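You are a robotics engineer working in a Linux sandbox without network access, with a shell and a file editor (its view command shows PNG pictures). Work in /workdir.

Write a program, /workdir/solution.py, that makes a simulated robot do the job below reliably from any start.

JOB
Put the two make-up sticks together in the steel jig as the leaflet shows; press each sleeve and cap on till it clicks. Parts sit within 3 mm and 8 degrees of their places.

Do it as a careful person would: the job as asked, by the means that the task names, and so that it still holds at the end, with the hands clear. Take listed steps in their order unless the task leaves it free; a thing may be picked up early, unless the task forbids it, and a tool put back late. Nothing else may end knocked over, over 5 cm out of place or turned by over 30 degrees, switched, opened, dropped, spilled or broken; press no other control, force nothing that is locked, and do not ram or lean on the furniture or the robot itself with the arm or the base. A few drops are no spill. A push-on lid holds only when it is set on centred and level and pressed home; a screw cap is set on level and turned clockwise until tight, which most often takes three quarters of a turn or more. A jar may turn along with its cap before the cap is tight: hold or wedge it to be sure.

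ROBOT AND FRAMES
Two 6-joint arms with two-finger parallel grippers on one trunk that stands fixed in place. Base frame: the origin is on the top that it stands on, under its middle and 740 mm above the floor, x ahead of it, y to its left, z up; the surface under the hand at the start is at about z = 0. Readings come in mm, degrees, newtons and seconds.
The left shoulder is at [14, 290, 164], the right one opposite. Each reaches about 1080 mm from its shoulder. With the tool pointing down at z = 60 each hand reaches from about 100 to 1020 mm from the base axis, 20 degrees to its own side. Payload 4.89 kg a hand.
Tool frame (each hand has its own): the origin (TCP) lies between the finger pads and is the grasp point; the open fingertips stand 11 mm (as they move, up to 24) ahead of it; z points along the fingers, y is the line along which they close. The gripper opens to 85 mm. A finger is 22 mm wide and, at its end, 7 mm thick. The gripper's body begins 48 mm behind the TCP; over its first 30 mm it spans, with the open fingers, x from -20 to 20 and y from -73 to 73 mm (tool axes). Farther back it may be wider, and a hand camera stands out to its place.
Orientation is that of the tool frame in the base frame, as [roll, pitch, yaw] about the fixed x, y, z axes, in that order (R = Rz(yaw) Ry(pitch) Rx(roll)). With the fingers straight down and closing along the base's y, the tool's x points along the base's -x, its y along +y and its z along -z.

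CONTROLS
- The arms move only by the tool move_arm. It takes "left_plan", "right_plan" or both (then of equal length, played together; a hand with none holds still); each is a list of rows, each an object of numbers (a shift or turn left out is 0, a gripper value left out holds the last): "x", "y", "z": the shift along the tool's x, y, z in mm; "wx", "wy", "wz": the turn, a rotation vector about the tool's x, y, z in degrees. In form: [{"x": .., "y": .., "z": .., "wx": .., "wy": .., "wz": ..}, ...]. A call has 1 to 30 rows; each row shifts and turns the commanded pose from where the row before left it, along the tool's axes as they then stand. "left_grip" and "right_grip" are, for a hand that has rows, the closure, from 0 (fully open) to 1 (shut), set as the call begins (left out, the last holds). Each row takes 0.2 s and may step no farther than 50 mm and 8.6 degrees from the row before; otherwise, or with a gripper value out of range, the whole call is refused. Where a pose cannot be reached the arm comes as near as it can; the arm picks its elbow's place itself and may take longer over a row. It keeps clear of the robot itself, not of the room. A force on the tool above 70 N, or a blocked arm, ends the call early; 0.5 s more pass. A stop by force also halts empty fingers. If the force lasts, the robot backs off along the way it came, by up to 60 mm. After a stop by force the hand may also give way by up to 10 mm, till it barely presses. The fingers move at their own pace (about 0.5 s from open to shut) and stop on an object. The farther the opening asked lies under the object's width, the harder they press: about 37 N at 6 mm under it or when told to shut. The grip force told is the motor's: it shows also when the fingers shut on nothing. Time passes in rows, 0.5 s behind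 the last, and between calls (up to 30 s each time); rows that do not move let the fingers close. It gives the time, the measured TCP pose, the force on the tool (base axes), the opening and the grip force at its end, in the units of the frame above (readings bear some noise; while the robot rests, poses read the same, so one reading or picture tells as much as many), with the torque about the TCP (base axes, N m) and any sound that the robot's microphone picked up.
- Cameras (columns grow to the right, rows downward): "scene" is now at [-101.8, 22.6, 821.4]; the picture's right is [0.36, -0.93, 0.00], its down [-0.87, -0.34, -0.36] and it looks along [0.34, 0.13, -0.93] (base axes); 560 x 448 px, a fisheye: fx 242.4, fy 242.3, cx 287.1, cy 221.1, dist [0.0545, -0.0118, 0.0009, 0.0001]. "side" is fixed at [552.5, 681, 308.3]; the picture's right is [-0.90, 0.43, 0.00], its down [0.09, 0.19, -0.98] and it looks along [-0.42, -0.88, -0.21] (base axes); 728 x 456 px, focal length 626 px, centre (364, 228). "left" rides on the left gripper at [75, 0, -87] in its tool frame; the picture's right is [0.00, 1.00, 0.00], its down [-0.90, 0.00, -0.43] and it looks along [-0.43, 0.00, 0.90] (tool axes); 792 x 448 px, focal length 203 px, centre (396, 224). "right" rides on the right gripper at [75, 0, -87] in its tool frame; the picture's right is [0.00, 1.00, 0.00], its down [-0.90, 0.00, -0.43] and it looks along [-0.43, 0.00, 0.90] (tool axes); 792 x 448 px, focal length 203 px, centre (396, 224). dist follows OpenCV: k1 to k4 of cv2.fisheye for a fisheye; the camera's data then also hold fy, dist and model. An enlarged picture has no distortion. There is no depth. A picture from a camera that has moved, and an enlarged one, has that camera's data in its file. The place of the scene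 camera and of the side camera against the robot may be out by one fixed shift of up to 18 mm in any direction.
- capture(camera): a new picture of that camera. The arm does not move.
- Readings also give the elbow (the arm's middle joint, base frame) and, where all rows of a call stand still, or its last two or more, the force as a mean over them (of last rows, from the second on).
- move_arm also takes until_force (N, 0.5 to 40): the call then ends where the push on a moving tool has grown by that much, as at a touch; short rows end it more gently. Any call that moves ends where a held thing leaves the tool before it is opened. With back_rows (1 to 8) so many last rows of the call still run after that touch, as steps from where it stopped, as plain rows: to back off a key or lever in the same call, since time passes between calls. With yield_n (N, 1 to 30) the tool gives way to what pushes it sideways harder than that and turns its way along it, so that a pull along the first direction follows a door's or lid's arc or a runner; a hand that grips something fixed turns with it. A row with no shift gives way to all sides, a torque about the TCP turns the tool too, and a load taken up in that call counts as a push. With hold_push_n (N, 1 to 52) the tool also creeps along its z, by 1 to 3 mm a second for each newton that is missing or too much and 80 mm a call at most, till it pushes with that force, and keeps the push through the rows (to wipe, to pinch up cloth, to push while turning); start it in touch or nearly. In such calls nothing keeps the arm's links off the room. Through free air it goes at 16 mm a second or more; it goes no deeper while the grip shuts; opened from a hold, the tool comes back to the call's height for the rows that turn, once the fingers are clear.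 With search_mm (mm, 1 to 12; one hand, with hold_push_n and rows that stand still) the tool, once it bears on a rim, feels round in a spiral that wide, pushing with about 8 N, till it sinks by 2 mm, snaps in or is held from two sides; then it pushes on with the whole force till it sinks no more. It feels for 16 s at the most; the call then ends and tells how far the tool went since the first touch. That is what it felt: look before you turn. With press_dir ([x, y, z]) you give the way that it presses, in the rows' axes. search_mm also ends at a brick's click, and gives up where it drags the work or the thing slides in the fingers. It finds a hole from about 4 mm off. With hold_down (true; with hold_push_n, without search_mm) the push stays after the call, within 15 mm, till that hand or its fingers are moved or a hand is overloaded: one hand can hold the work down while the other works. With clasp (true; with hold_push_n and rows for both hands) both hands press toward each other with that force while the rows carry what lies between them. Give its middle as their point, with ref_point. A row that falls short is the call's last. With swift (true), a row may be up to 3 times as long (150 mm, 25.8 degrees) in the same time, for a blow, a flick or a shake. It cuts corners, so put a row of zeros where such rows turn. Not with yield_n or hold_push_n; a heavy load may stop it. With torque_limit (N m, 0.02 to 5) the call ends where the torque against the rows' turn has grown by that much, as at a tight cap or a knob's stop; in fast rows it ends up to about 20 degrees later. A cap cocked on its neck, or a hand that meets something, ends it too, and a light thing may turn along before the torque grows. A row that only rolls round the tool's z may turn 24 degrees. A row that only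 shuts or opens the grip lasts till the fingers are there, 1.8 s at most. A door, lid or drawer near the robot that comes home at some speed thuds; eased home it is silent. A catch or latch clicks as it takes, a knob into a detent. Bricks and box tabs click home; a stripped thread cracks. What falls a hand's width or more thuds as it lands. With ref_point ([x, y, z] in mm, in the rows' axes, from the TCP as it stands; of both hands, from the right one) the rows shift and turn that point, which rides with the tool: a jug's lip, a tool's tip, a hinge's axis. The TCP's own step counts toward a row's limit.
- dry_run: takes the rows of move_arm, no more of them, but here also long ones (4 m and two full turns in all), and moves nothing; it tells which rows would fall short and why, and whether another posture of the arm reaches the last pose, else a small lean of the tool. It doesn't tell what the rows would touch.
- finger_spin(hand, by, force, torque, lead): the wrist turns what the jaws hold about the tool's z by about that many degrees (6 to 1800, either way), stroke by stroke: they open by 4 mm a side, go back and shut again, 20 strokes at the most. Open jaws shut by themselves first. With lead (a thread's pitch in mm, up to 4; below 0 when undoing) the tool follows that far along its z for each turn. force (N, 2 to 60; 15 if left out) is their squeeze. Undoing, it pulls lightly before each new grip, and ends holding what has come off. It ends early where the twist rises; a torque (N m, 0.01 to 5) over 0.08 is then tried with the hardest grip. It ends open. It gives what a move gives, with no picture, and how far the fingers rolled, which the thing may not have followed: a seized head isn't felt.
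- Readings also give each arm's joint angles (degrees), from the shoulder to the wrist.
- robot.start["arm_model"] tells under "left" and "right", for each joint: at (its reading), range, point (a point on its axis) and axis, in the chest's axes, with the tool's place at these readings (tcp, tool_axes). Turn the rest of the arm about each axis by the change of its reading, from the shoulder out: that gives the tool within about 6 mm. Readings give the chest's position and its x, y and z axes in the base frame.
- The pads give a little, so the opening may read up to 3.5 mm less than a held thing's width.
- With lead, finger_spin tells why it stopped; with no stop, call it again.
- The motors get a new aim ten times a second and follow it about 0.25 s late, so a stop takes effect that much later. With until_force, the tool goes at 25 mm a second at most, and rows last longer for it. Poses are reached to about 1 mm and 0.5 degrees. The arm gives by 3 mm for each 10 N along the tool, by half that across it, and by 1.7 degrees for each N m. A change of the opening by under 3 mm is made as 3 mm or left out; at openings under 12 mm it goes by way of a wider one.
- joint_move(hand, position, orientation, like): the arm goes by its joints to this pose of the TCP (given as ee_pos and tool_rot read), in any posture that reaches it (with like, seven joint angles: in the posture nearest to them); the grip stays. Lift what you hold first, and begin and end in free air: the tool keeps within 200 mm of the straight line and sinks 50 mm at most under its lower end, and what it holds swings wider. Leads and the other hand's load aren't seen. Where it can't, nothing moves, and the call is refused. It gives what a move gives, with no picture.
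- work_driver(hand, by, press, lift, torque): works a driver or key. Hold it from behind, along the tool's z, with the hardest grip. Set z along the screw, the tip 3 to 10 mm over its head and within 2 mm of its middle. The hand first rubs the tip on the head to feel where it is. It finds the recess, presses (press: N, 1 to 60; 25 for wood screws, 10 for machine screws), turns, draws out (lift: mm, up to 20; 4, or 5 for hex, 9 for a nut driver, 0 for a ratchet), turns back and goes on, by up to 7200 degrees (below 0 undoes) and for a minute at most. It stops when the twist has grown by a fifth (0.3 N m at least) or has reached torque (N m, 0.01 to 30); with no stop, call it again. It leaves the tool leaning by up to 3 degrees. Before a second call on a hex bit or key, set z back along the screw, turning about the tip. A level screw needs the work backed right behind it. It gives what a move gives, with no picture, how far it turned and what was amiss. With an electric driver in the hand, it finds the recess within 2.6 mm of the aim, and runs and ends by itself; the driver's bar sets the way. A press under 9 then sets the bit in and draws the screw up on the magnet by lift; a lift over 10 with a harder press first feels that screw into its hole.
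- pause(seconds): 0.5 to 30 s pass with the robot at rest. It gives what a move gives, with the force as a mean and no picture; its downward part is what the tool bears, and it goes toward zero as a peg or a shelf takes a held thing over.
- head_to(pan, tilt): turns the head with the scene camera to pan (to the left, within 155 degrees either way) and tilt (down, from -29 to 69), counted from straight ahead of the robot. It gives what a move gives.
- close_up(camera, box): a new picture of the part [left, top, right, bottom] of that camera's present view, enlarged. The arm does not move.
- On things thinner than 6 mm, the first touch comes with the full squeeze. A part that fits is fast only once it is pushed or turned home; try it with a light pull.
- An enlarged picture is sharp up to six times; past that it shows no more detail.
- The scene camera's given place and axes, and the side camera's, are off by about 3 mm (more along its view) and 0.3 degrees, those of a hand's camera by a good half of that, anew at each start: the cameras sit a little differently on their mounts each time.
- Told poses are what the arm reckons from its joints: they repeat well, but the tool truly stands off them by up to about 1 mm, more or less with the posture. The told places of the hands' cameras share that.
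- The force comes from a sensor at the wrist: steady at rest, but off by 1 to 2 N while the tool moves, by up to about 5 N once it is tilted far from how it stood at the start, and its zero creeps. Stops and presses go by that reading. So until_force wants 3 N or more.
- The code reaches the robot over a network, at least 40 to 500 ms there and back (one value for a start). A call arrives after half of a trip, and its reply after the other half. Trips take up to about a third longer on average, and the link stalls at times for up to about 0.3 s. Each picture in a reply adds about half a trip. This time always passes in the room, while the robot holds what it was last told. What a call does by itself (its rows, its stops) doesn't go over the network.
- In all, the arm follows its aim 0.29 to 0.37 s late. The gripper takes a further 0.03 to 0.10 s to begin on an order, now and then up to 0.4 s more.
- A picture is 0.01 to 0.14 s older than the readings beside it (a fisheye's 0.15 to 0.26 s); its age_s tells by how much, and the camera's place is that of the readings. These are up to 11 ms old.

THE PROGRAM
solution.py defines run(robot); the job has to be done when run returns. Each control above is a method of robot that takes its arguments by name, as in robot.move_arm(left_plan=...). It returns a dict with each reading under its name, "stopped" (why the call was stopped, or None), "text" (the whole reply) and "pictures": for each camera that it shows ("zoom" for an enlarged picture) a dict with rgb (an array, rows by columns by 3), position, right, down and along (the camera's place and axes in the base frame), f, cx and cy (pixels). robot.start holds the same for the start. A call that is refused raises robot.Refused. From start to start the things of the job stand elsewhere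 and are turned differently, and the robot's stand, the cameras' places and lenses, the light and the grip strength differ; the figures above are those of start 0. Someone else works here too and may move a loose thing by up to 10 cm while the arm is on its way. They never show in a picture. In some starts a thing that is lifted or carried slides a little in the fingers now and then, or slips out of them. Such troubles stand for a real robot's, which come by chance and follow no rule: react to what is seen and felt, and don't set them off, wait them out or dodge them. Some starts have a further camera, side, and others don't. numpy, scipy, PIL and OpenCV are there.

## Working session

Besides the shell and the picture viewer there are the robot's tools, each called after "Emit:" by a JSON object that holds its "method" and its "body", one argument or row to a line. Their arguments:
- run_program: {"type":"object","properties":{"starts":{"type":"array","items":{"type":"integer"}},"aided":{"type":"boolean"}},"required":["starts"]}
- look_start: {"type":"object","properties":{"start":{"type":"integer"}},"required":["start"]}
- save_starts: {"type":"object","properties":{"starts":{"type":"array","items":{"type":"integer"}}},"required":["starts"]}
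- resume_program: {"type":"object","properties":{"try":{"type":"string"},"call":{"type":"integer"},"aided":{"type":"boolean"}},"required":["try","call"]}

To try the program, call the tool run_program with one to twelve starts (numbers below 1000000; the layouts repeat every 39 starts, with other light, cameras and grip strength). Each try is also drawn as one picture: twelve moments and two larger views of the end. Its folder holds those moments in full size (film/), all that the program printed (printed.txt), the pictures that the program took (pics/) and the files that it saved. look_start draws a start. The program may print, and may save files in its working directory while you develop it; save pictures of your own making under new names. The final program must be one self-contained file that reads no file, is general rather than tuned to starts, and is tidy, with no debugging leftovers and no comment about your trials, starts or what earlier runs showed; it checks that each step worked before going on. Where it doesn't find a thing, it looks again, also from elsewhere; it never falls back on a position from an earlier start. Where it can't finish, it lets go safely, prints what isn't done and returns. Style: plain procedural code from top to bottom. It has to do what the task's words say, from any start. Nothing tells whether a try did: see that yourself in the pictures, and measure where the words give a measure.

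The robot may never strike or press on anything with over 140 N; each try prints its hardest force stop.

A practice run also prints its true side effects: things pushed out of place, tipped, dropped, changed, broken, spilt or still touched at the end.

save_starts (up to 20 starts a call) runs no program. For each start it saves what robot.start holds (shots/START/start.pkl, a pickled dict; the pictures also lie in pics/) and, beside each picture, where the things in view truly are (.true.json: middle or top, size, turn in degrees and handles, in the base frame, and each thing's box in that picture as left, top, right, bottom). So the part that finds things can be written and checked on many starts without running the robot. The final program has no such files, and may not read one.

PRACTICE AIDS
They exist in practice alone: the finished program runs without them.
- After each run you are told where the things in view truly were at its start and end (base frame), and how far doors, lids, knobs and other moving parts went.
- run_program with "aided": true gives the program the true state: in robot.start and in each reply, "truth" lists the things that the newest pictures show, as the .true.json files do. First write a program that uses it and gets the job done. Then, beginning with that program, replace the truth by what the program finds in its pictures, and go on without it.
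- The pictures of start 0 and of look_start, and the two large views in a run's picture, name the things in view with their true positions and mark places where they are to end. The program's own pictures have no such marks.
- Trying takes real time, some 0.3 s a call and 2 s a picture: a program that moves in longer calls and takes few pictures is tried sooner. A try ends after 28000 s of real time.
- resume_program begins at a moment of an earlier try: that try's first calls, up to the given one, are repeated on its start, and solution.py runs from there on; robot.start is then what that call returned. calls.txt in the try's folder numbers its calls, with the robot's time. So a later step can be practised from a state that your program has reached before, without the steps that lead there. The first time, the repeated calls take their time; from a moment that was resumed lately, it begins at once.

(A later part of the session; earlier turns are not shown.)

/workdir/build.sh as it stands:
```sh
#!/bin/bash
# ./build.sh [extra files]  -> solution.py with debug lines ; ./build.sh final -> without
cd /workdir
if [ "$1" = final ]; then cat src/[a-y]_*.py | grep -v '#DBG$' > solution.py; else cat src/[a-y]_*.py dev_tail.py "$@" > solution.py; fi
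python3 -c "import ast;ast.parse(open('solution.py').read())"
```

```bash
cd /workdir && ls && wc -l src/*.py && ./build.sh && wc -l solution.py
```

```text
build.sh
chk.py
dev_collect.py
dev_dry.py
dev_tail.py
dev_x.py
dv.py
ed.py
exp.py
lg.sh
lib.py
mont.py
old
pics
runs
shots
solution.py
src
start0
t1.py
t10.py
t11.py
t12.py
t13.py
t2.py
t3.py
t4.py
t5.py
t6.py
t7.py
t8.py
t9.py
truth_tab.py
truth_tab.txt
tv.py
   59 src/a_head.py
  376 src/b_arm.py
   60 src/c_cam.py
   27 src/d_board.py
  139 src/e_fit.py
  108 src/f_find.py
  177 src/g_look.py
  186 src/h_plan.py
  356 src/i_work.py
 1488 total
1525 solution.py
```

```bash
cd /workdir && cat src/a_head.py src/b_arm.py
```

```text
"""Put the two make-up sticks together in the steel jig.

Lengths are in mm and places in the base frame. A part's pose is its centre and
the unit vector along its axis toward the end that has to be up in the stick.
"""
import itertools
from types import SimpleNamespace as Record

import cv2
import numpy as np
from scipy import ndimage
from scipy.spatial.transform import Rotation

UP = np.array([0.0, 0.0, 1.0])
ROUND_THE_CLOCK = np.radians(np.arange(0, 360, 15))
HANDS = {"left": 1, "right": -1}

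# ---------------------------------------------------------------- the things

BOARD_HALF, BOARD_TOP = np.array([140.0, 280.0]), 8.0
JIG_HALF, JIG_TOP, POCKET_FLOOR = np.array([28.0, 65.0]), 28.0, 20.0
JIG_ON_BOARD = np.array([-30.0, 0.0])
NESTS = [(-55, -205, 18.6), (-55, -130, 23.0), (-55, 130, 19.4), (-55, 205, 15.2),  # x, y, half width
         (30, -205, 23.0), (30, -130, 21.0), (30, 130, 17.4), (30, 205, 19.6)]
NEST_TOP = 14.0
LEAFLET_LEAN = np.radians(36.0)
WALL_AHEAD, WALL_RIGHT, TABLE_HALF = 410.0, 638.0, 600.0  # from the middle of the board

# A part is made of round sections (from, to, radius, colour, rounding below, rounding above), counted from its
# lower end. `bores` are the radii of the openings in its lower and upper end; `band` is the place of a gold ring.
PARTS = {
    "black base": Record(kind="base", stick="black", radius=13.0, length=20.0, bores=(0, 11.2), band=0,
                         sections=[(0, 20, 13.0, "black", 0.6, 0.2)]),
    "pink base": Record(kind="base", stick="pink", radius=17.0, length=20.0, bores=(0, 15.2), band=0,
                        sections=[(0, 20, 17.0, "pink", 0.6, 0.2)]),
    "foundation refill": Record(kind="refill", stick="black", radius=8.8, length=56.0, bores=(0, 0), band=0,
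                                sections=[(0, 29.6, 8.8, None, 0.8, 0), (29.6, 56, 8.4, "brown", 0, 2.0)]),
    "blush refill": Record(kind="refill", stick="pink", radius=12.5, length=48.0, bores=(0, 0), band=0,
                           sections=[(0, 28.5, 12.5, None, 0.8, 0), (28.5, 48, 12.1, "red", 0, 2.0)]),
    "slim sleeve": Record(kind="sleeve", stick="black", radius=10.8, length=43.0, bores=(9.4, 9.4), band=0,
                          sections=[(0, 43, 10.8, "gold", 0, 0)]),
    "wide sleeve": Record(kind="sleeve", stick="pink", radius=14.7, length=35.0, bores=(13.3, 13.3), band=0,
                          sections=[(0, 35, 14.7, "gold", 0, 0)]),
    "black cap": Record(kind="cap", stick="black", radius=13.0, length=50.0, bores=(11.2, 0), band=4.2,
                        sections=[(0, 50, 13.0, "black", 0, 1.0)]),
    "pink cap": Record(kind="cap", stick="pink", radius=17.0, length=42.0, bores=(15.2, 0), band=4.2,
                       sections=[(0, 42, 17.0, "pink", 0, 1.0)]),
}

# For each kind: the height of its foot when it is seated, how far above the foot the fingertips end when they
# put it in, and how much narrower than the part the fingers are asked to close.
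KINDS = {
    "base": Record(seat=20.0, tips=10.5, squeeze=4.5),
    "refill": Record(seat=27.0, tips=16.5, squeeze=3.5),
    "sleeve": Record(seat=35.0, tips=14.0, squeeze=7.0),
    "cap": Record(seat=40.0, tips=17.0, squeeze=7.0),
}
PRESS_OPENING = {"slim sleeve": 16.9, "wide sleeve": 24.3, "black cap": 13.0, "pink cap": 16.0}
POCKET_RADIUS, POCKET_ASIDE = {"black": 13.8, "pink": 17.7}, 33.0

# ---------------------------------------------------------------- geometry


def unit(v):
    v = np.asarray(v, float)
    return v / np.maximum(np.linalg.norm(v, axis=-1, keepdims=True), 1e-9)


def dot(a, b):
    return np.sum(a * b, axis=-1)


def level(azimuth):
    """Horizontal unit vectors at these azimuths (radians)."""
    return np.stack([np.cos(azimuth), np.sin(azimuth), np.zeros_like(azimuth)], -1)


def square_to(axis):
    """Two unit vectors square to the axis and to each other; the first is level."""
    first = np.cross(UP, axis)
    first = unit(first) if np.linalg.norm(first) > 1e-3 else np.array([0.0, 1.0, 0.0])
    return first, np.cross(axis, first)


def tool_axes(z, x):
    """The tool's axes (as columns) with its fingers along z and its camera toward x."""
    z = unit(z)
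    y = unit(np.cross(z, x))
    return np.stack([np.cross(y, z), y, np.broadcast_to(z, y.shape)], -1)


def tilt_of(axis):
    return float(np.degrees(np.arccos(np.clip(axis[2], -1, 1))))


def on_board(job, points):
    """Base-frame places in the board's own axes."""
    return (np.asarray(points)[..., :2] - job.board) @ job.board_axes


def at_the_jig(job, points, reach):
    return np.all(np.abs(on_board(job, points) - JIG_ON_BOARD) < JIG_HALF + reach, -1)


def from_board(job, xy, z):
    xy = job.board + np.asarray(xy) @ job.board_axes.T
    return np.concatenate([xy, np.full(xy.shape[:-1] + (1,), z)], -1)


# ---------------------------------------------------------------- the arms

UPPER_ARM, FOREARM, WRIST_ASIDE, WRIST_AHEAD, TOOL_LENGTH = 425.0, 392.0, 134.0, 100.0, 242.0
JOINT_LOW = np.radians([-165, -90, 8, -60, 20, -170])
JOINT_HIGH = np.radians([165, 107, 155, 268, 160, 170])
CAMERA_AT, CAMERA_ALONG = np.array([75.0, 0.0, -87.2]), np.array([-0.4303, 0.0, 0.9027])


def joints_for(job, hand, p, R):
    """Joint angles (elbow up) for tool poses, and whether each pose is within reach."""
    side = HANDS[hand]
    z = R[..., 2]
    wrist = p - TOOL_LENGTH * z - job.shoulder[hand]
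    span = np.hypot(wrist[..., 0], wrist[..., 1])
    pan = np.arctan2(wrist[..., 1], wrist[..., 0]) + side * np.arcsin(np.minimum(WRIST_ASIDE / span, 1))
    ahead, across = level(pan), level(pan + np.pi / 2)
    link = unit(np.cross(z, across))
    out = dot(wrist - WRIST_AHEAD * link, ahead)
    up = wrist[..., 2] - WRIST_AHEAD * link[..., 2]
    bend = (out ** 2 + up ** 2 - UPPER_ARM ** 2 - FOREARM ** 2) / (2 * UPPER_ARM * FOREARM)
    elbow = np.arccos(np.clip(bend, -1, 1))
    lift = np.arctan2(out, up) - np.arctan2(FOREARM * np.sin(elbow), UPPER_ARM + FOREARM * np.cos(elbow))
    pitch = lift + elbow + np.arctan2(link[..., 2], dot(link, ahead))
    swing = np.pi / 2 + np.arcsin(np.clip(side * dot(z, across), -1, 1))
    roll = -side * np.arctan2(dot(np.cross(R[..., 0], link), z), -dot(R[..., 0], link))
    q = np.stack([-side * pan, lift, elbow, pitch, swing, roll], -1)
    return q, (span > WRIST_ASIDE) & (leeway(q) > 0)


def leeway(q):
    """How many degrees the joint nearest to its limit has left."""
    return np.degrees(np.minimum(q - JOINT_LOW, JOINT_HIGH - q).min(-1))


def arm_at(job, hand, q):
    """The tool's pose at these joint angles, and the links as (from, to, radius)."""
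    side = HANDS[hand]
    pan, lift, elbow, pitch, swing, roll = (q[..., i, None] for i in range(6))
    ahead, across = level(-side * pan[..., 0]), level(np.pi / 2 - side * pan[..., 0])
    inward = -side * across
    shoulder = job.shoulder[hand] + 0 * ahead
    joint = shoulder + UPPER_ARM * (np.sin(lift) * ahead + np.cos(lift) * UP)
    wrist = joint + FOREARM * (np.sin(lift + elbow) * ahead + np.cos(lift + elbow) * UP)
    link = np.cos(pitch - lift - elbow) * ahead + np.sin(pitch - lift - elbow) * UP
    z = np.sin(swing) * np.cross(across, link) + np.cos(swing) * inward
    x = -np.cos(roll) * link + side * np.sin(roll) * np.cross(z, link)
    corner = wrist + WRIST_ASIDE * inward
    centre = corner + WRIST_AHEAD * link
    links = [(shoulder, shoulder + 145 * inward, 64),
             (shoulder + 138 * inward, joint + 138 * inward, 54),
             (joint, joint + 145 * inward, 64),
             (joint, wrist, 48),
             (wrist - 15 * inward, corner, 46),
             (corner - 15 * link, centre, 46),
             (centre - 15 * z, centre + 110 * z, 42)]
    return centre + TOOL_LENGTH * z, np.stack([x, np.cross(z, x), z], -1), links


def other_hand(hand):
    return "left" if hand == "right" else "right"


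def parked(hand):
    """The tool pose at which a hand is out of the other's way and overlooks the table."""
    return np.array([380.0, 236.0 * HANDS[hand], 600.0]), tool_axes(-UP, [-1.0, 0.0, 0.0])


def tool_pose(job, hand):
    return (np.array(job.now[hand + "_ee_pos"], float),
            Rotation.from_euler("xyz", job.now[hand + "_tool_rot"], degrees=True).as_matrix())


def present_joints(job, hand):
    return np.radians(np.delete(job.now[hand + "_joint angles"], 2))


def tip_reach(opening):
    """How far the fingertips stand ahead of the TCP at this opening."""
    return float(np.interp(opening, [17, 25, 34, 42, 51, 68, 85], [24.7, 24.4, 23.5, 22.5, 21.1, 17.2, 11.3]))


def gripper_balls(opening):
    """The gripper as balls (x, y, z, radius) in the tool frame; the fingertips are points."""
    tip, gap = tip_reach(opening), opening / 2
    balls = [(0, 0, -62, 22), (0, 0, -115, 40), (79, 0, -98, 24), (50, 0, -112, 14),
             (-44, 0, -90, 21), (-44, 0, -112, 21)]
    for s in (-1, 1):
        balls += [(x, s * (gap + y), tip, 0) for x in (-11, -4, 4, 11) for y in (0, 7)]
        balls += [(x, s * (gap + y), tip - z, 0) for x in (-11, 11) for y in (0, 7) for z in (8, 16, 26, 37)]
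        balls += [(x, s * (gap + 14), tip - z, 0) for x in (-7, 7) for z in (9, 22, 34)]
        for t in (0.0, 0.33, 0.66, 1.0):
            y, z = (1 - t) * (gap + 23) + t * 61, (1 - t) * (tip - 50) - t * 80
            balls += [(x, s * y, z, 10) for x in (-9, 9)]
        balls += [(x, s * (gap + 5), tip - 47, 8) for x in (-12, 12)] + [(0, s * 24, -80, 22)]
    return np.array(balls, float)


def spread_balls(links):
    """Balls along capsules: their centres and radii."""
    t = np.linspace(0, 1, 6)[:, None]
    centres = [a[..., None, :] * (1 - t) + b[..., None, :] * t for a, b, _ in links]
    return np.concatenate(centres, -2), np.repeat([r for _, _, r in links], len(t))


# ---------------------------------------------------------------- room to move


def to_capsule(points, a, b, radius):
    t = np.clip(dot(points - a, b - a) / dot(b - a, b - a), 0, 1)
    return np.linalg.norm(points - a - t[..., None] * (b - a), axis=-1) - radius


def to_cylinder(points, centre, axis, radius, length):
    along = (points - centre) @ axis
    out = np.sqrt(np.maximum(dot(points - centre, points - centre) - along ** 2, 0)) - radius
    beyond = np.abs(along) - length / 2
    return np.hypot(np.maximum(out, 0), np.maximum(beyond, 0)) + np.minimum(np.maximum(out, beyond), 0)


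def to_block(xy, z, half, top):
    out = np.abs(xy) - half
    a, b, c = out[..., 0], out[..., 1], z - top
    outside = np.sqrt(np.maximum(a, 0) ** 2 + np.maximum(b, 0) ** 2 + np.maximum(c, 0) ** 2)
    return outside + np.minimum(np.maximum(np.maximum(a, b), c), 0)


def to_furniture(job, points, wider=0.0):
    """Distance to what parts can rest on: table, board, nests and jig, each taken so much wider."""
    xy, z = on_board(job, points), points[..., 2]
    gap = np.minimum(z, to_block(xy, z, BOARD_HALF + wider, BOARD_TOP))
    gap = np.minimum(gap, to_block(xy - JIG_ON_BOARD, z, JIG_HALF + wider, JIG_TOP))
    gap = np.minimum(gap, to_block(xy - JIG_ON_BOARD, z, JIG_HALF + 7 + wider, NEST_TOP))
    for x, y, half in NESTS:
        gap = np.minimum(gap, to_block(xy - (x, y), z, half + wider, NEST_TOP))
    return gap


def to_backdrop(job, points):
    """Distance to the walls and to the space behind the board and all parts, in which the leaning leaflet stands."""
    xy, z = on_board(job, points), points[..., 2]
    foot = max([BOARD_HALF[0] + 8] + [on_board(job, centre)[0] + 12 for centre, _ in job.poses.values()])
    before = (foot - xy[..., 0]) * np.cos(LEAFLET_LEAN) + z * np.sin(LEAFLET_LEAN)
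    leaflet = np.maximum(np.maximum(before, z - 270), np.abs(xy[..., 1]) - BOARD_HALF[1])
    return np.minimum(leaflet, np.minimum(WALL_AHEAD - xy[..., 0], xy[..., 1] + WALL_RIGHT))


def to_stands(job, points):
    """Distance to the mast of the head and to the feet of the arms."""
    gap = np.minimum(to_cylinder(points, np.array([0.0, 0, 48]), UP, 48, 96),
                     to_capsule(points, np.array([-50.0, 0, 85]), np.array([45.0, 0, 85]), 30))
    gap = np.minimum(gap, to_capsule(points, np.array([0.0, 0, 90]), np.array([-160.0, 0, 800]), 24))
    for shoulder in job.shoulder.values():
        gap = np.minimum(gap, to_cylinder(points, shoulder * (1, 1, 0), UP, 76, 50))
        gap = np.minimum(gap, to_cylinder(points, shoulder * (1, 1, 0), UP, 64, 460))
    return gap


def to_parts(job, points, skip=None):
    gap = np.full(points.shape[:-1], np.inf)
    for name, (centre, axis) in job.poses.items():
        if name != skip:
            gap = np.minimum(gap, to_cylinder(points, centre, axis, PARTS[name].radius, PARTS[name].length))
    return gap


def room_for(job, hand, q, other_q, opening, skip=None):
    """How much room (mm) the arm has to spare at each set of joint angles; below zero where it does not fit."""
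    p, R, links = arm_at(job, hand, q)
    balls = gripper_balls(opening)
    tool = p[:, None] + balls[:, :3] @ R.transpose(0, 2, 1)
    bulk = balls[:, 3] > 0
    arm, radii = spread_balls(links[2:])
    points = np.concatenate([tool[:, bulk], arm], 1)
    radii = np.concatenate([balls[bulk, 3], radii + 8])
    gap = np.minimum(to_backdrop(job, points), to_stands(job, points) - 10)
    gap = np.minimum(gap, np.minimum(to_parts(job, points, skip), to_furniture(job, points)) - 5)
    other_p, other_R, other_links = arm_at(job, other_hand(hand), other_q)
    for a, b, radius in other_links + [(other_p - 90 * other_R[:, 2], other_p - 50 * other_R[:, 2], 100)]:
        gap = np.minimum(gap, to_capsule(points, a, b, radius + 15))
    outer = np.r_[0:bulk.sum(), len(radii) - 12:len(radii)]
    for a, b, radius in links[:2]:
        gap[:, outer] = np.minimum(gap[:, outer], to_capsule(points[:, outer], a[:, None], b[:, None], radius + 10))
    tips = tool[:, ~bulk]
    tip_gap = np.minimum(to_parts(job, tips, skip) - 2, np.minimum(to_backdrop(job, tips), to_stands(job, tips) - 8))
    wrist_out = dot(p - TOOL_LENGTH * R[..., 2] - job.shoulder[hand], level(-HANDS[hand] * q[:, 0])) - 100
    spare = np.min([(gap - radii).min(1), tip_gap.min(1), wrist_out], 0)
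    above = to_furniture(job, tips, 1.5).min(1) - 1.5
    snug = to_furniture(job, tips, 5).min(1) < 1.5
    return np.minimum(spare, np.where(above < 0, above, np.where(snug, 1, np.inf)))


def room_at(job, hand, p, R, opening, skip=None):
    """The same for tool poses, with the other arm parked; far below zero for those that are out of reach."""
    q, reached = joints_for(job, hand, np.reshape(p, (-1, 3)), np.reshape(R, (-1, 3, 3)))
    room = np.full(len(q), -99.0)
    if reached.any():
        other_q = joints_for(job, other_hand(hand), *parked(other_hand(hand)))[0]
        room[reached] = room_for(job, hand, q[reached], other_q, opening, skip)
    return room


def room_for_load(job, p, R):
    """How much room the held part has to spare at each tool pose, with some allowed for a slide in the fingers."""
    grip, part = job.held, PARTS[job.held.name]
    core = grip.centre + np.linspace(-0.5, 0.5, 5)[:, None] * part.length * grip.axis
    points = p[:, None] + core @ np.swapaxes(R, -1, -2)
    gaps = [to_furniture(job, points), to_parts(job, points), to_stands(job, points), to_backdrop(job, points)]
    return np.min(gaps, (0, 2)) - part.radius - 4


# ---------------------------------------------------------------- moving

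CLEAR_HEIGHT = 135.0


def call(job, control, **arguments):
    """Call a control that gives readings, and keep them along with what was heard."""
    job.now = getattr(job.robot, control)(**arguments)
    job.ncall = getattr(job, "ncall", 0) + 1  #DBG
    if job.now["stopped"] or "heard" in job.now["text"]: dbg(job, "  !", str(job.now["stopped"])[:58], [l for l in job.now["text"].splitlines() if l.startswith("heard")])  #DBG
    job.heard += [line for line in job.now["text"].splitlines() if line.startswith("heard")]
    return job.now


def rows_through(p, R, places, turns):
    rows = []
    for next_p, next_R in zip(places, turns):
        shift = R.T @ (next_p - p)
        turn = Rotation.from_matrix(R.T @ next_R).as_rotvec(degrees=True)
        rows.append(dict(zip(("x", "y", "z", "wx", "wy", "wz"), map(float, (*shift, *turn)))))
        p, R = next_p, next_R
    return rows


def play(job, hand, rows, **options):
    """Run the rows; True if nothing stopped them."""
    for i in range(0, len(rows), 30):
        if call(job, "move_arm", **{hand + "_plan": rows[i:i + 30]}, **options)["stopped"]:
            return False
    return True


def slide(job, hand, p, R=None, step=25.0, **options):
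    """Move the tool in a straight line; True if nothing stopped it."""
    from_p, from_R = tool_pose(job, hand)
    turn = Rotation.from_matrix(from_R.T @ (from_R if R is None else R)).as_rotvec()
    count = int(np.ceil(max(np.linalg.norm(p - from_p) / step, np.degrees(np.linalg.norm(turn)) / 6, 1)))
    t = np.arange(1, count + 1)[:, None] / count
    turns = from_R @ Rotation.from_rotvec(t * turn).as_matrix()
    return play(job, hand, rows_through(from_p, from_R, from_p + t * (p - from_p), turns), **options)


def set_opening(job, hand, opening):
    play(job, hand, [{}], **{hand + "_grip": float(np.clip(1 - opening / 85, 0, 1))})
    return job.now[hand + "_width"]


def joint_path(job, hand, stations):
    """Joint angles, a row apart, along straight joint moves through the stations."""
    path = [stations[:1]]
    for a, b in zip(stations, stations[1:]):
        p, R, _ = arm_at(job, hand, np.linspace(a, b, 21))
        turns = Rotation.from_matrix(R[:-1].transpose(0, 2, 1) @ R[1:]).magnitude()
        step = 25 if job.held else 40
        fastest = max(np.linalg.norm(np.diff(p, axis=0), axis=1).max() / step, np.degrees(turns.max()) / 7.5)
        path.append(np.linspace(a, b, int(np.ceil(20 * fastest)) + 2)[1:])
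    return np.concatenate(path)


def detours(job, hand, p, R):
    """Stations (joint angles) by way of which the tool might get to this pose, the plainest first."""
    from_p, from_R = tool_pose(job, hand)
    start, goal = present_joints(job, hand), joints_for(job, hand, p, R)[0]
    yield []
    for height in min(from_p[2], p[2]) + np.array([15, 30, 45, 60, 80, 110, 150, 200]):
        yield [joints_for(job, hand, np.r_[a[:2], height], turn)[0] for a, turn in ((from_p, from_R), (p, R))
               if height > a[2]]
    dice = np.random.default_rng(0)
    for count in range(150):
        place = job.shoulder[hand] * (1, 0.4, 0) + (260, 0, 260) + dice.uniform(-1, 1, 3) * (110, 220, 110)
        station = joints_for(job, hand, place, tool_axes(-UP, [-1.0, 0, 0]))[0]
        station[5] = dice.choice([start[5], goal[5], (start[5] + goal[5]) / 2])
        away, back = dice.normal(0, 0.3, (2, 6))
        yield [station] if count < 24 else [[start + away, station], [station, goal + back]][count % 2]


def find_path(job, hand, p, R):
    """Tool poses along a clear path to this pose, or None. An empty hand keeps well above the table."""
    goal, reached = joints_for(job, hand, p, R)
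    for way in detours(job, hand, p, R) if reached else []:
        if all(leeway(station) > 0 for station in way):
            q = joint_path(job, hand, np.array([present_joints(job, hand), *way, goal]))
            places, turns, _ = arm_at(job, hand, q)
            rooms = (room_for(job, hand, q, present_joints(job, other_hand(hand)), job.now[hand + "_width"]),
                     room_for_load(job, places, turns) if job.held else places[:, 2] - 125)
            if all(room.min() > min(room[0] - 2, room[-1] - 2, 8) for room in rooms):
                return places[1:], turns[1:]
    return None


def travel(job, hand, p, R):
    """Take the tool through free air to this pose; True if it got there."""
    path = find_path(job, hand, p, R)
    if path is None: dbg(job, "FAIL no path", hand, p, R[:, 2], np.degrees(present_joints(job, hand)))  #DBG
    if path is None or not play(job, hand, rows_through(*tool_pose(job, hand), *path)):
        return False
    now_p, now_R = tool_pose(job, hand)
    if np.linalg.norm(now_p - p) >= 5: dbg(job, "FAIL fell short", hand, now_p - p, job.now[hand + "_ft_force"], np.degrees(present_joints(job, hand)))  #DBG
    return np.linalg.norm(now_p - p) < 5 and Rotation.from_matrix(now_R.T @ R).magnitude() < 0.04


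def rise(job, hand):
    """Lift the tool straight up till it is clear of all that may be on the table."""
    p, _ = tool_pose(job, hand)
    return p[2] > CLEAR_HEIGHT - 5 or slide(job, hand, np.r_[p[:2], CLEAR_HEIGHT])


def park(job, hand):
    p, R = parked(hand)
    return np.linalg.norm(tool_pose(job, hand)[0] - p) < 5 or (rise(job, hand) and travel(job, hand, p, R))


def work_with(job, hand):
    """Make room for this hand by parking the other."""
    job.hand = hand
    return park(job, other_hand(hand))
```

```bash
cd /workdir && cat src/c_cam.py src/d_board.py src/e_fit.py src/f_find.py
```

```text
# ---------------------------------------------------------------- cameras


def project(view, points):
    """Pixel places (column, row) of points in a pinhole picture."""
    d = np.asarray(points) - view["position"]
    depth = np.maximum(d @ view["along"], 1.0)
    return np.stack([view["cx"] - 0.5 + view["f"] * (d @ view["right"]) / depth,
                     view["cy"] - 0.5 + view["f"] * (d @ view["down"]) / depth], -1)


def rays(view, pixels):
    x = (np.asarray(pixels, float) + 0.5 - (view["cx"], view["cy"])) / view["f"]
    return unit(view["along"] + x[..., :1] * view["right"] + x[..., 1:] * view["down"])


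def at_height(view, pixels, z):
    """The points at height z that these pixels show."""
    ray = rays(view, pixels)
    return view["position"] + ray * ((z - view["position"][2]) / np.minimum(ray[..., 2:], -1e-3))


def on_hand(job, hand, picture):
    """A hand camera's picture, placed by the tool's pose so that what it shows is known relative to the tool."""
    p, R = tool_pose(job, hand)
    return dict(picture, position=p + R @ CAMERA_AT, right=R[:, 1], down=R @ np.cross(CAMERA_ALONG, (0, 1, 0)),
                along=R @ CAMERA_ALONG)


def hand_view(job, hand):
    return on_hand(job, hand, job.robot.start["pictures"][hand])


def enlarge(job, hand, box):
    height, width = job.robot.start["pictures"][hand]["rgb"].shape[:2]
    box = np.clip(np.round(box), 0, [width, height] * 2)
    job.ncall += 1  #DBG
    reply = job.robot.close_up(camera=hand, box=[int(v) for v in box])
    job.truth = reply.get("truth", [])  #DBG
    return on_hand(job, hand, reply["pictures"]["zoom"])


def close_view(job, hand, point, half):
    """An enlarged picture that shows everything within `half` mm of the point."""
    view = hand_view(job, hand)
    ray = point - view["position"]
    reach = half * view["f"] * np.linalg.norm(ray) / (ray @ view["along"]) ** 2
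    middle = project(view, point)
    return enlarge(job, hand, np.r_[middle - reach, middle + reach])


def table_view(job, hand):
    """An enlarged picture of this hand's half of the table."""
    near = 35 - job.board[0]
    corners = [from_board(job, (x, HANDS[hand] * y), z)
               for x in (near, BOARD_HALF[0] + 25) for y in (-130, 470) for z in (0, 56)]
    pixels = project(hand_view(job, hand), corners)
    return enlarge(job, hand, np.r_[pixels.min(0), pixels.max(0)])


# ---------------------------------------------------------------- the board

BOARD_COLOUR = np.array([100.0, 114.0, 134.0])


def sample(image, pixels):
    """The image's values at pixel places; zero beyond its border."""
    places = np.asarray(pixels, np.float32).reshape(-1, np.shape(pixels)[-2], 2)
    values = cv2.remap(image, places, None, cv2.INTER_LINEAR)
    return values.reshape(np.shape(pixels)[:-1] + image.shape[2:])


def board_in(view):
    """The blue board in a wide picture: its middle, its turn and its colour; None if it is not seen whole."""
    rgb = cv2.GaussianBlur(view["rgb"].astype(np.float32), (0, 0), 0.7) + 1
    blueness = np.log(rgb[..., 2] / rgb[..., 0])
    middle = np.median(blueness[:250])
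    labels, count = ndimage.label(blueness > middle + 0.17)
    for label in 1 + np.argsort(-np.bincount(labels.ravel(), minlength=count + 1)[1:])[:4]:
        pixels = np.argwhere(labels == label)[:, ::-1]
        corners = cv2.boxPoints(cv2.minAreaRect(at_height(view, pixels, BOARD_TOP)[:, :2].astype(np.float32)))
        short, long = sorted((corners[1] - corners[0], corners[2] - corners[1]), key=np.linalg.norm)
        if np.abs(np.array([np.linalg.norm(short), np.linalg.norm(long)]) - 2 * BOARD_HALF).max() < 25:
            return corners.mean(0), np.arctan(-long[0] / long[1]), np.median(rgb[labels == label], 0)
    return None


# ---------------------------------------------------------------- fitting a part to a picture

ARC = np.linspace(-1, 1, 13)
WHOLE = np.linspace(-1, 1, 25)
SIDE = np.linspace(0, 1, 7)[1:-1]
SKIN = np.array([(end, t, 0) for end in (-1, 1) for t in np.linspace(-1, 1, 7)]  # along, down and across a part
                + [(end, t, s * np.sqrt(1 - t * t)) for end in (-1, 1) for t in (-0.7, 0, 0.7) for s in (-1, 1)]
                + [(t, 1, 0) for t in np.linspace(-0.75, 0.75, 7)])


def ramp(x, low, high):
    return np.clip((x - low) / (high - low), 0, 1)


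def study(view, board_colour):
    """Add to a picture how much each pixel looks like each colour of the parts, and its gradients."""
    rgb = cv2.GaussianBlur(view["rgb"].astype(np.float32), (0, 0), 0.8)
    rgb = rgb * (BOARD_COLOUR / board_colour).astype(np.float32) + 4
    r, g, b = np.log(rgb).transpose(2, 0, 1)
    purple, warm, bright = r - 2 * g + b, r - b, rgb.mean(2)
    colours = {"pink": ramp(purple, 0.08, 0.22) * ramp(purple, 0.72, 0.56) * ramp(warm, 0.45, 0.35),
               "red": ramp(purple, 0.35, 0.6) * ramp(warm, 0.3, 0.45),
               "brown": ramp(warm, 0.2, 0.45) * ramp(purple, -0.12, -0.04) * ramp(purple, 0.4, 0.28),
               "gold": ramp(purple, -0.06, -0.14) * ramp(bright, 30, 45),
               "black": ramp(bright, 105, 75) * ramp(bright * np.abs(purple), 11, 7) * ramp(bright * warm, 18, 11)
               * ramp(bright * warm, -15, -9)}
    dx, dy = (cv2.Sobel(np.sqrt(rgb), cv2.CV_32F, *order, scale=2.5) for order in ((1, 0), (0, 1)))
    gradients = np.stack([(dx * dx).mean(2), (dx * dy).mean(2), (dy * dy).mean(2), np.ones_like(r)], -1)
    return dict(view, colours=colours, gradients=gradients, blurred={})


def blurred(view, layer, blur):
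    if (layer, blur) not in view["blurred"]:
        image = view["gradients"] if layer == "gradients" else view["colours"][layer]
        view["blurred"][layer, blur] = cv2.GaussianBlur(image, (0, 0), blur)
    return view["blurred"][layer, blur]


def pieces(curves):
    """The middles, outward normals and lengths of the pieces of curves in a picture."""
    steps = np.diff(curves, axis=-2)
    lengths = np.linalg.norm(steps, axis=-1) + 1e-6
    return curves[..., :-1, :] + steps / 2, steps[..., ::-1] * (1, -1) / lengths[..., None], lengths


def edge_along(view, middles, normals, lengths, blur):
    """The length of each curve that runs along edges of the picture, less a share of the length that does not."""
    xx, xy, yy, visible = np.moveaxis(sample(blurred(view, "gradients", blur), middles), -1, 0)
    nx, ny = normals[..., 0], normals[..., 1]
    across = np.sqrt(np.maximum(xx * nx * nx + 2 * xy * nx * ny + yy * ny * ny, 0) * max(blur, 1))
    return dot(across / (across + 4) - 0.3 * visible, lengths)


def contrast_along(view, colour, middles, normals, blur):
    """How much more of the colour there is on the inner side of each piece than on the outer."""
    image, reach = blurred(view, colour, blur), (1 + blur) * normals
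    return sample(image, middles - reach) - sample(image, middles + reach)


def likeness(view, part, centres, axes, blur, sunk=0.0):
    """How well each pose of the part explains the picture; its lowest `sunk` mm are taken to be hidden."""
    feet = centres - axes * part.length / 2
    eye = view["position"] - feet
    eye_height = dot(eye, axes)
    aside = eye - eye_height[:, None] * axes
    near = unit(aside + 1e-6)
    flank = np.cross(axes, near)
    seen = np.arccos(np.minimum(part.radius / np.linalg.norm(aside + 1e-6, axis=-1), 1))[:, None]
    scale = view["f"] / ((centres - view["position"]) @ view["along"])
    front, back = ARC * seen, np.pi - ARC * (np.pi - seen)

    def ring(height, radius, angles):
        round_axis = np.cos(angles)[..., None] * near[:, None] + np.sin(angles)[..., None] * flank[:, None]
        return project(view, (feet + height * axes)[:, None] + radius * round_axis)

    ends_seen = ((eye_height < 0) & (sunk == 0), eye_height > part.length)
    outline = inside = 0.0
    for low, high, radius, colour, round_low, round_high in part.sections:
        round_low = round_low * (low >= sunk)
        upper = ring(high - round_high, radius - round_high,
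                     np.where(ends_seen[1][:, None] & (high == part.length), back, front))
        lower = ring(max(low, sunk) + round_low, radius - round_low,
                     np.where(ends_seen[0][:, None] & (low == 0), back, front))[:, ::-1]
        down = upper[:, -1:] + SIDE[:, None] * (lower[:, :1] - upper[:, -1:])
        up = lower[:, -1:] + SIDE[:, None] * (upper[:, :1] - lower[:, -1:])
        loop = np.concatenate([upper, down, lower, up], 1)
        outward = unit(np.roll(loop, -1, 1) - np.roll(loop, 1, 1))[..., ::-1] * (1, -1)
        rounding = np.interp(np.arange(36), [12, 18, 30, 36], [round_high, round_low, round_low, round_high])
        loop = loop + rounding[:, None] * scale[:, None, None] * outward
        middles, normals, lengths = pieces(np.concatenate([loop, loop[:, :1]], 1))
        lengths[:, np.r_[12:18, 30:36]] *= seen > 0
        outline = outline + edge_along(view, middles, normals, lengths, blur)
        if colour:
            outline = outline + dot(contrast_along(view, colour, middles, normals, blur) - 0.1, lengths)
            heart = middles.mean(1, keepdims=True)
            inner = np.concatenate([heart + t * (middles[:, ::3] - heart) for t in (0.3, 0.65)], 1)
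            inside = 0.8 * np.minimum(sample(blurred(view, colour, blur), inner).mean(1), 0.65) - 0.4
    if any(part.bores):
        detail = 0.2 + 0.5 * ramp(scale / blur, 1.0, 2.5)
        side_width = part.length * (np.linalg.norm(aside, axis=-1) - part.radius) / np.linalg.norm(eye, axis=-1)
        apart = ramp(side_width * scale / (1 + blur), 1, 3)
        for end, height in enumerate((0, part.length)):
            facing = ends_seen[end] * ramp(np.abs(eye_height - height) / np.linalg.norm(eye, axis=-1), 0.1, 0.4)
            if facing.any():
                hole = edge_along(view, *pieces(ring(height, max(part.bores), np.pi * WHOLE + 0 * seen)), blur)
                middles, normals, lengths = pieces(ring(height, part.radius, front * (1 - 2 * end)))
                crease = edge_along(view, middles, normals, lengths, blur)
                mirroring = dot(np.maximum(contrast_along(view, colour, middles, normals, blur), 0), lengths)
                outline = outline + facing * (apart * (mirroring + detail * crease) + detail * (hole if part.bores[end] else -hole))
    if part.band > sunk:
        inside = inside + 0.6 * sample(blurred(view, "gold", blur), ring(part.band, part.radius, 0.8 * front)).mean(1)
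    return outline / scale / 100 + inside


def misfit_with_support(job, part, centres, axes):
    """How far the part floats over the furniture in each pose, and how unevenly it is borne on its two sides."""
    lean = unit(axes * (1, 1, 0) + (1e-6, 0, 0))
    down = axes[:, 2:] * lean - dot(axes, lean)[:, None] * UP
    ways = np.stack([part.length / 2 * axes, part.radius * down, part.radius * np.cross(UP, lean)], 1)
    skin = SKIN @ ways
    gaps = to_furniture(job, centres[:, None] + skin)
    ahead = dot(skin, lean[:, None])
    sides = [np.where(side * ahead > 2, gaps, 99).min(1) for side in (-1, 1)]
    return gaps.min(1), np.abs(sides[0] - sides[1])


def climb(score, states, spread, rounds=14, brood=20):
    """Improve each state (a row of numbers) by trying random changes of shrinking size; gives scores too."""
    dice = np.random.default_rng(0)
    rows = np.arange(len(states))
    for shrink in np.geomspace(1, 0.12, rounds):
        changes = dice.normal(size=(len(states), brood, states.shape[1])) * spread * shrink
        changes[:, 0] = 0
        tried = states[:, None] + changes * dice.choice([0.4, 1.0], (len(states), brood, 1))
        scores = score(tried.reshape(-1, states.shape[1])).reshape(len(states), brood)
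        states = tried[rows, scores.argmax(1)]
    return states, scores.max(1)


# ---------------------------------------------------------------- finding the loose parts

LEAST_SCORE = 0.7


def pixels_per_mm(view, point):
    return view["f"] / ((point - view["position"]) @ view["along"])


def shows(view, point, margin):
    """Whether the point lies in the picture with this many mm around it."""
    pixel, border = project(view, point), margin * pixels_per_mm(view, point)
    return bool(np.all((pixel > border) & (pixel < np.array(view["rgb"].shape[1::-1]) - border)))


def sightings(job, views, colour):
    """Where patches of this colour, about as large as a part, lie in the open: (view, pixel, place on the table)."""
    seen = []
    for view in views:
        scale = pixels_per_mm(view, at_height(view, np.array(view["rgb"].shape[1::-1]) / 2, 20.0))
        patches = blurred(view, colour, round(6 * scale)) - 0.6 * blurred(view, colour, round(16 * scale))
        peaks = (patches == ndimage.maximum_filter(patches, round(28 * scale))) & (patches > 0.06)
        pixels = np.argwhere(peaks)[np.argsort(-patches[peaks])][:, ::-1]
        sight = at_height(view, pixels[:, None], np.linspace(25, min(260, view["position"][2]), 9)[:, None])
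        in_the_open = np.minimum(to_backdrop(job, sight) + 8, to_stands(job, sight)).min(1, initial=99) > 0
        in_the_open &= np.abs(on_board(job, sight[:, 0])[:, 1]) < TABLE_HALF
        for pixel, place in list(zip(pixels[in_the_open], sight[in_the_open, 0]))[:7]:
            if all(np.linalg.norm(place - other) > 12 for _, _, other in seen):
                seen.append((view, pixel, place))
    return seen


def resting_guesses(job, part, view, pixel):
    """Eight groups of poses (centre, axis) of a part that rests at this pixel: standing, lying or leaning.

    At the jig it may be in a pocket or on a stick as well, so other heights are guessed there too.
    """
    dice = np.random.default_rng(0)
    on_jig = at_the_jig(job, at_height(view, pixel, 45.0), 35)
    count = 400 if on_jig else 100
    axes = level(np.sort(dice.uniform(0, 2 * np.pi, (4, 2 * count))).ravel())
    axes[:, 2] = np.repeat([99, -99, 0, 0, 1.5], count * np.array([1, 1, 2, 2, 2]))
    axes[4 * count:, 2] += on_jig * dice.normal(0, 0.8, 4 * count)
    axes = unit(axes)
    low, high = part.sections[-1][:2]
    offsets = axes * ((low + high - part.length) / 2 + dice.normal(0, (high - low) / 6, (len(axes), 1)))
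    heights = np.abs(axes[:, 2:]) * part.length / 2 + np.hypot(axes[:, :1], axes[:, 1:2]) * part.radius + 5
    heights += on_jig * dice.triangular(-5, 12, 75, heights.shape)
    centres = at_height(view, pixel, heights + offsets[:, 2:]) - offsets + dice.normal(0, 3, axes.shape) * (1, 1, 0)
    centres[:, 2] -= misfit_with_support(job, part, centres, axes)[0] * ~at_the_jig(job, centres, part.radius)
    return np.c_[centres, axes].reshape(8, count, 6)


def resting_fit(job, views, name, sighting):
    """The pose of a resting part that explains a sighting best: its score, centre and axis."""
    part, (first_view, pixel, place) = PARTS[name], sighting
    views = [view for view in views if view is first_view or shows(view, place, 10)]
    weight = 0.5 if len(views) > 1 and pixels_per_mm(first_view, place) > 2.5 else 1.0

    def score(states, blur_mm):
        centres, axes = states[:, :3], unit(states[:, 3:])
        floating, uneven = misfit_with_support(job, part, centres, axes)
        askew = ramp(np.minimum(np.abs(axes[:, 2]), np.hypot(axes[:, 0], axes[:, 1])), 0.05, 0.35)
        unlikely = 0.004 * np.minimum(floating ** 2, 150) + askew * 0.06 * np.clip(uneven - 1, 0, 10)
        unlikely = np.where(at_the_jig(job, centres, part.radius) & (floating > -12), np.minimum(unlikely, 0.1), unlikely)
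        scores = [likeness(view, part, centres, axes, round(max(blur_mm * pixels_per_mm(view, place), 0.7), 1))
                  for view in views]
        return 0.7 * np.mean(scores, 0) + 0.3 * np.max(scores, 0) - weight * unlikely

    states = np.array([group[score(group, 2.0).argmax()] for group in resting_guesses(job, part, first_view, pixel)])
    for blur_mm, size in ((1.5, 2.5), (0.5, 1.2), (0.35, 0.5)):
        states, scores = climb(lambda s: score(s, blur_mm), states, size * np.array([1, 1, 1, 0.05, 0.05, 0.05]))
        best = states[scores.argmax()]
        if scores.max() < LEAST_SCORE / 2:
            break
        states = np.r_[states[scores > scores.max() - 0.4], [best * (1, 1, 1, -1, -1, -1)]]
    centre, axis = best[:3], unit(best[3:])
    return scores.max(), centre, -axis if part.kind == "sleeve" and axis[2] < 0 else axis


def overlap(name, pose, other, other_pose):
    """Whether two parts would take up the same place, as seen from above."""
    cores = [centre + np.linspace(-1, 1, 5)[:, None] * axis * max(PARTS[n].length / 2 - 8, 0)
             for n, (centre, axis) in ((name, pose), (other, other_pose))]
    apart = np.linalg.norm((cores[0][:, None] - cores[1])[..., :2], axis=-1).min()
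    return apart < 0.7 * (PARTS[name].radius + PARTS[other].radius)


def colour_of(name):
    return PARTS[name].sections[-1][3]


def parts_of_colour(job, views, colour, seen):
    """The poses of the loose parts of this colour that explain these sightings best."""
    names = [name for name in PARTS if colour_of(name) == colour]
    taken = [job.poses[name][0] for name in names if name in job.seated]
    choices = []
    for name in names:
        if name not in job.seated:
            fits = [(name, *resting_fit(job, views, name, sighting)) for sighting in seen]
            job.dbg += [(f[1], f[0], f[2:]) for f in fits]  #DBG
            choices.append([None] + [fit for fit in fits if fit[1] > LEAST_SCORE
                                     and all(np.linalg.norm(fit[2] - centre) > 16 for centre in taken)])
    sets = [[fit for fit in choice if fit] for choice in itertools.product(*choices)]
    sets = [s for s in sets if len(s) < 2 or not overlap(s[0][0], s[0][2:], s[1][0], s[1][2:])]
    return {fit[0]: fit[2:] for fit in max(sets, key=lambda s: sum(fit[1] - LEAST_SCORE for fit in s))}
```

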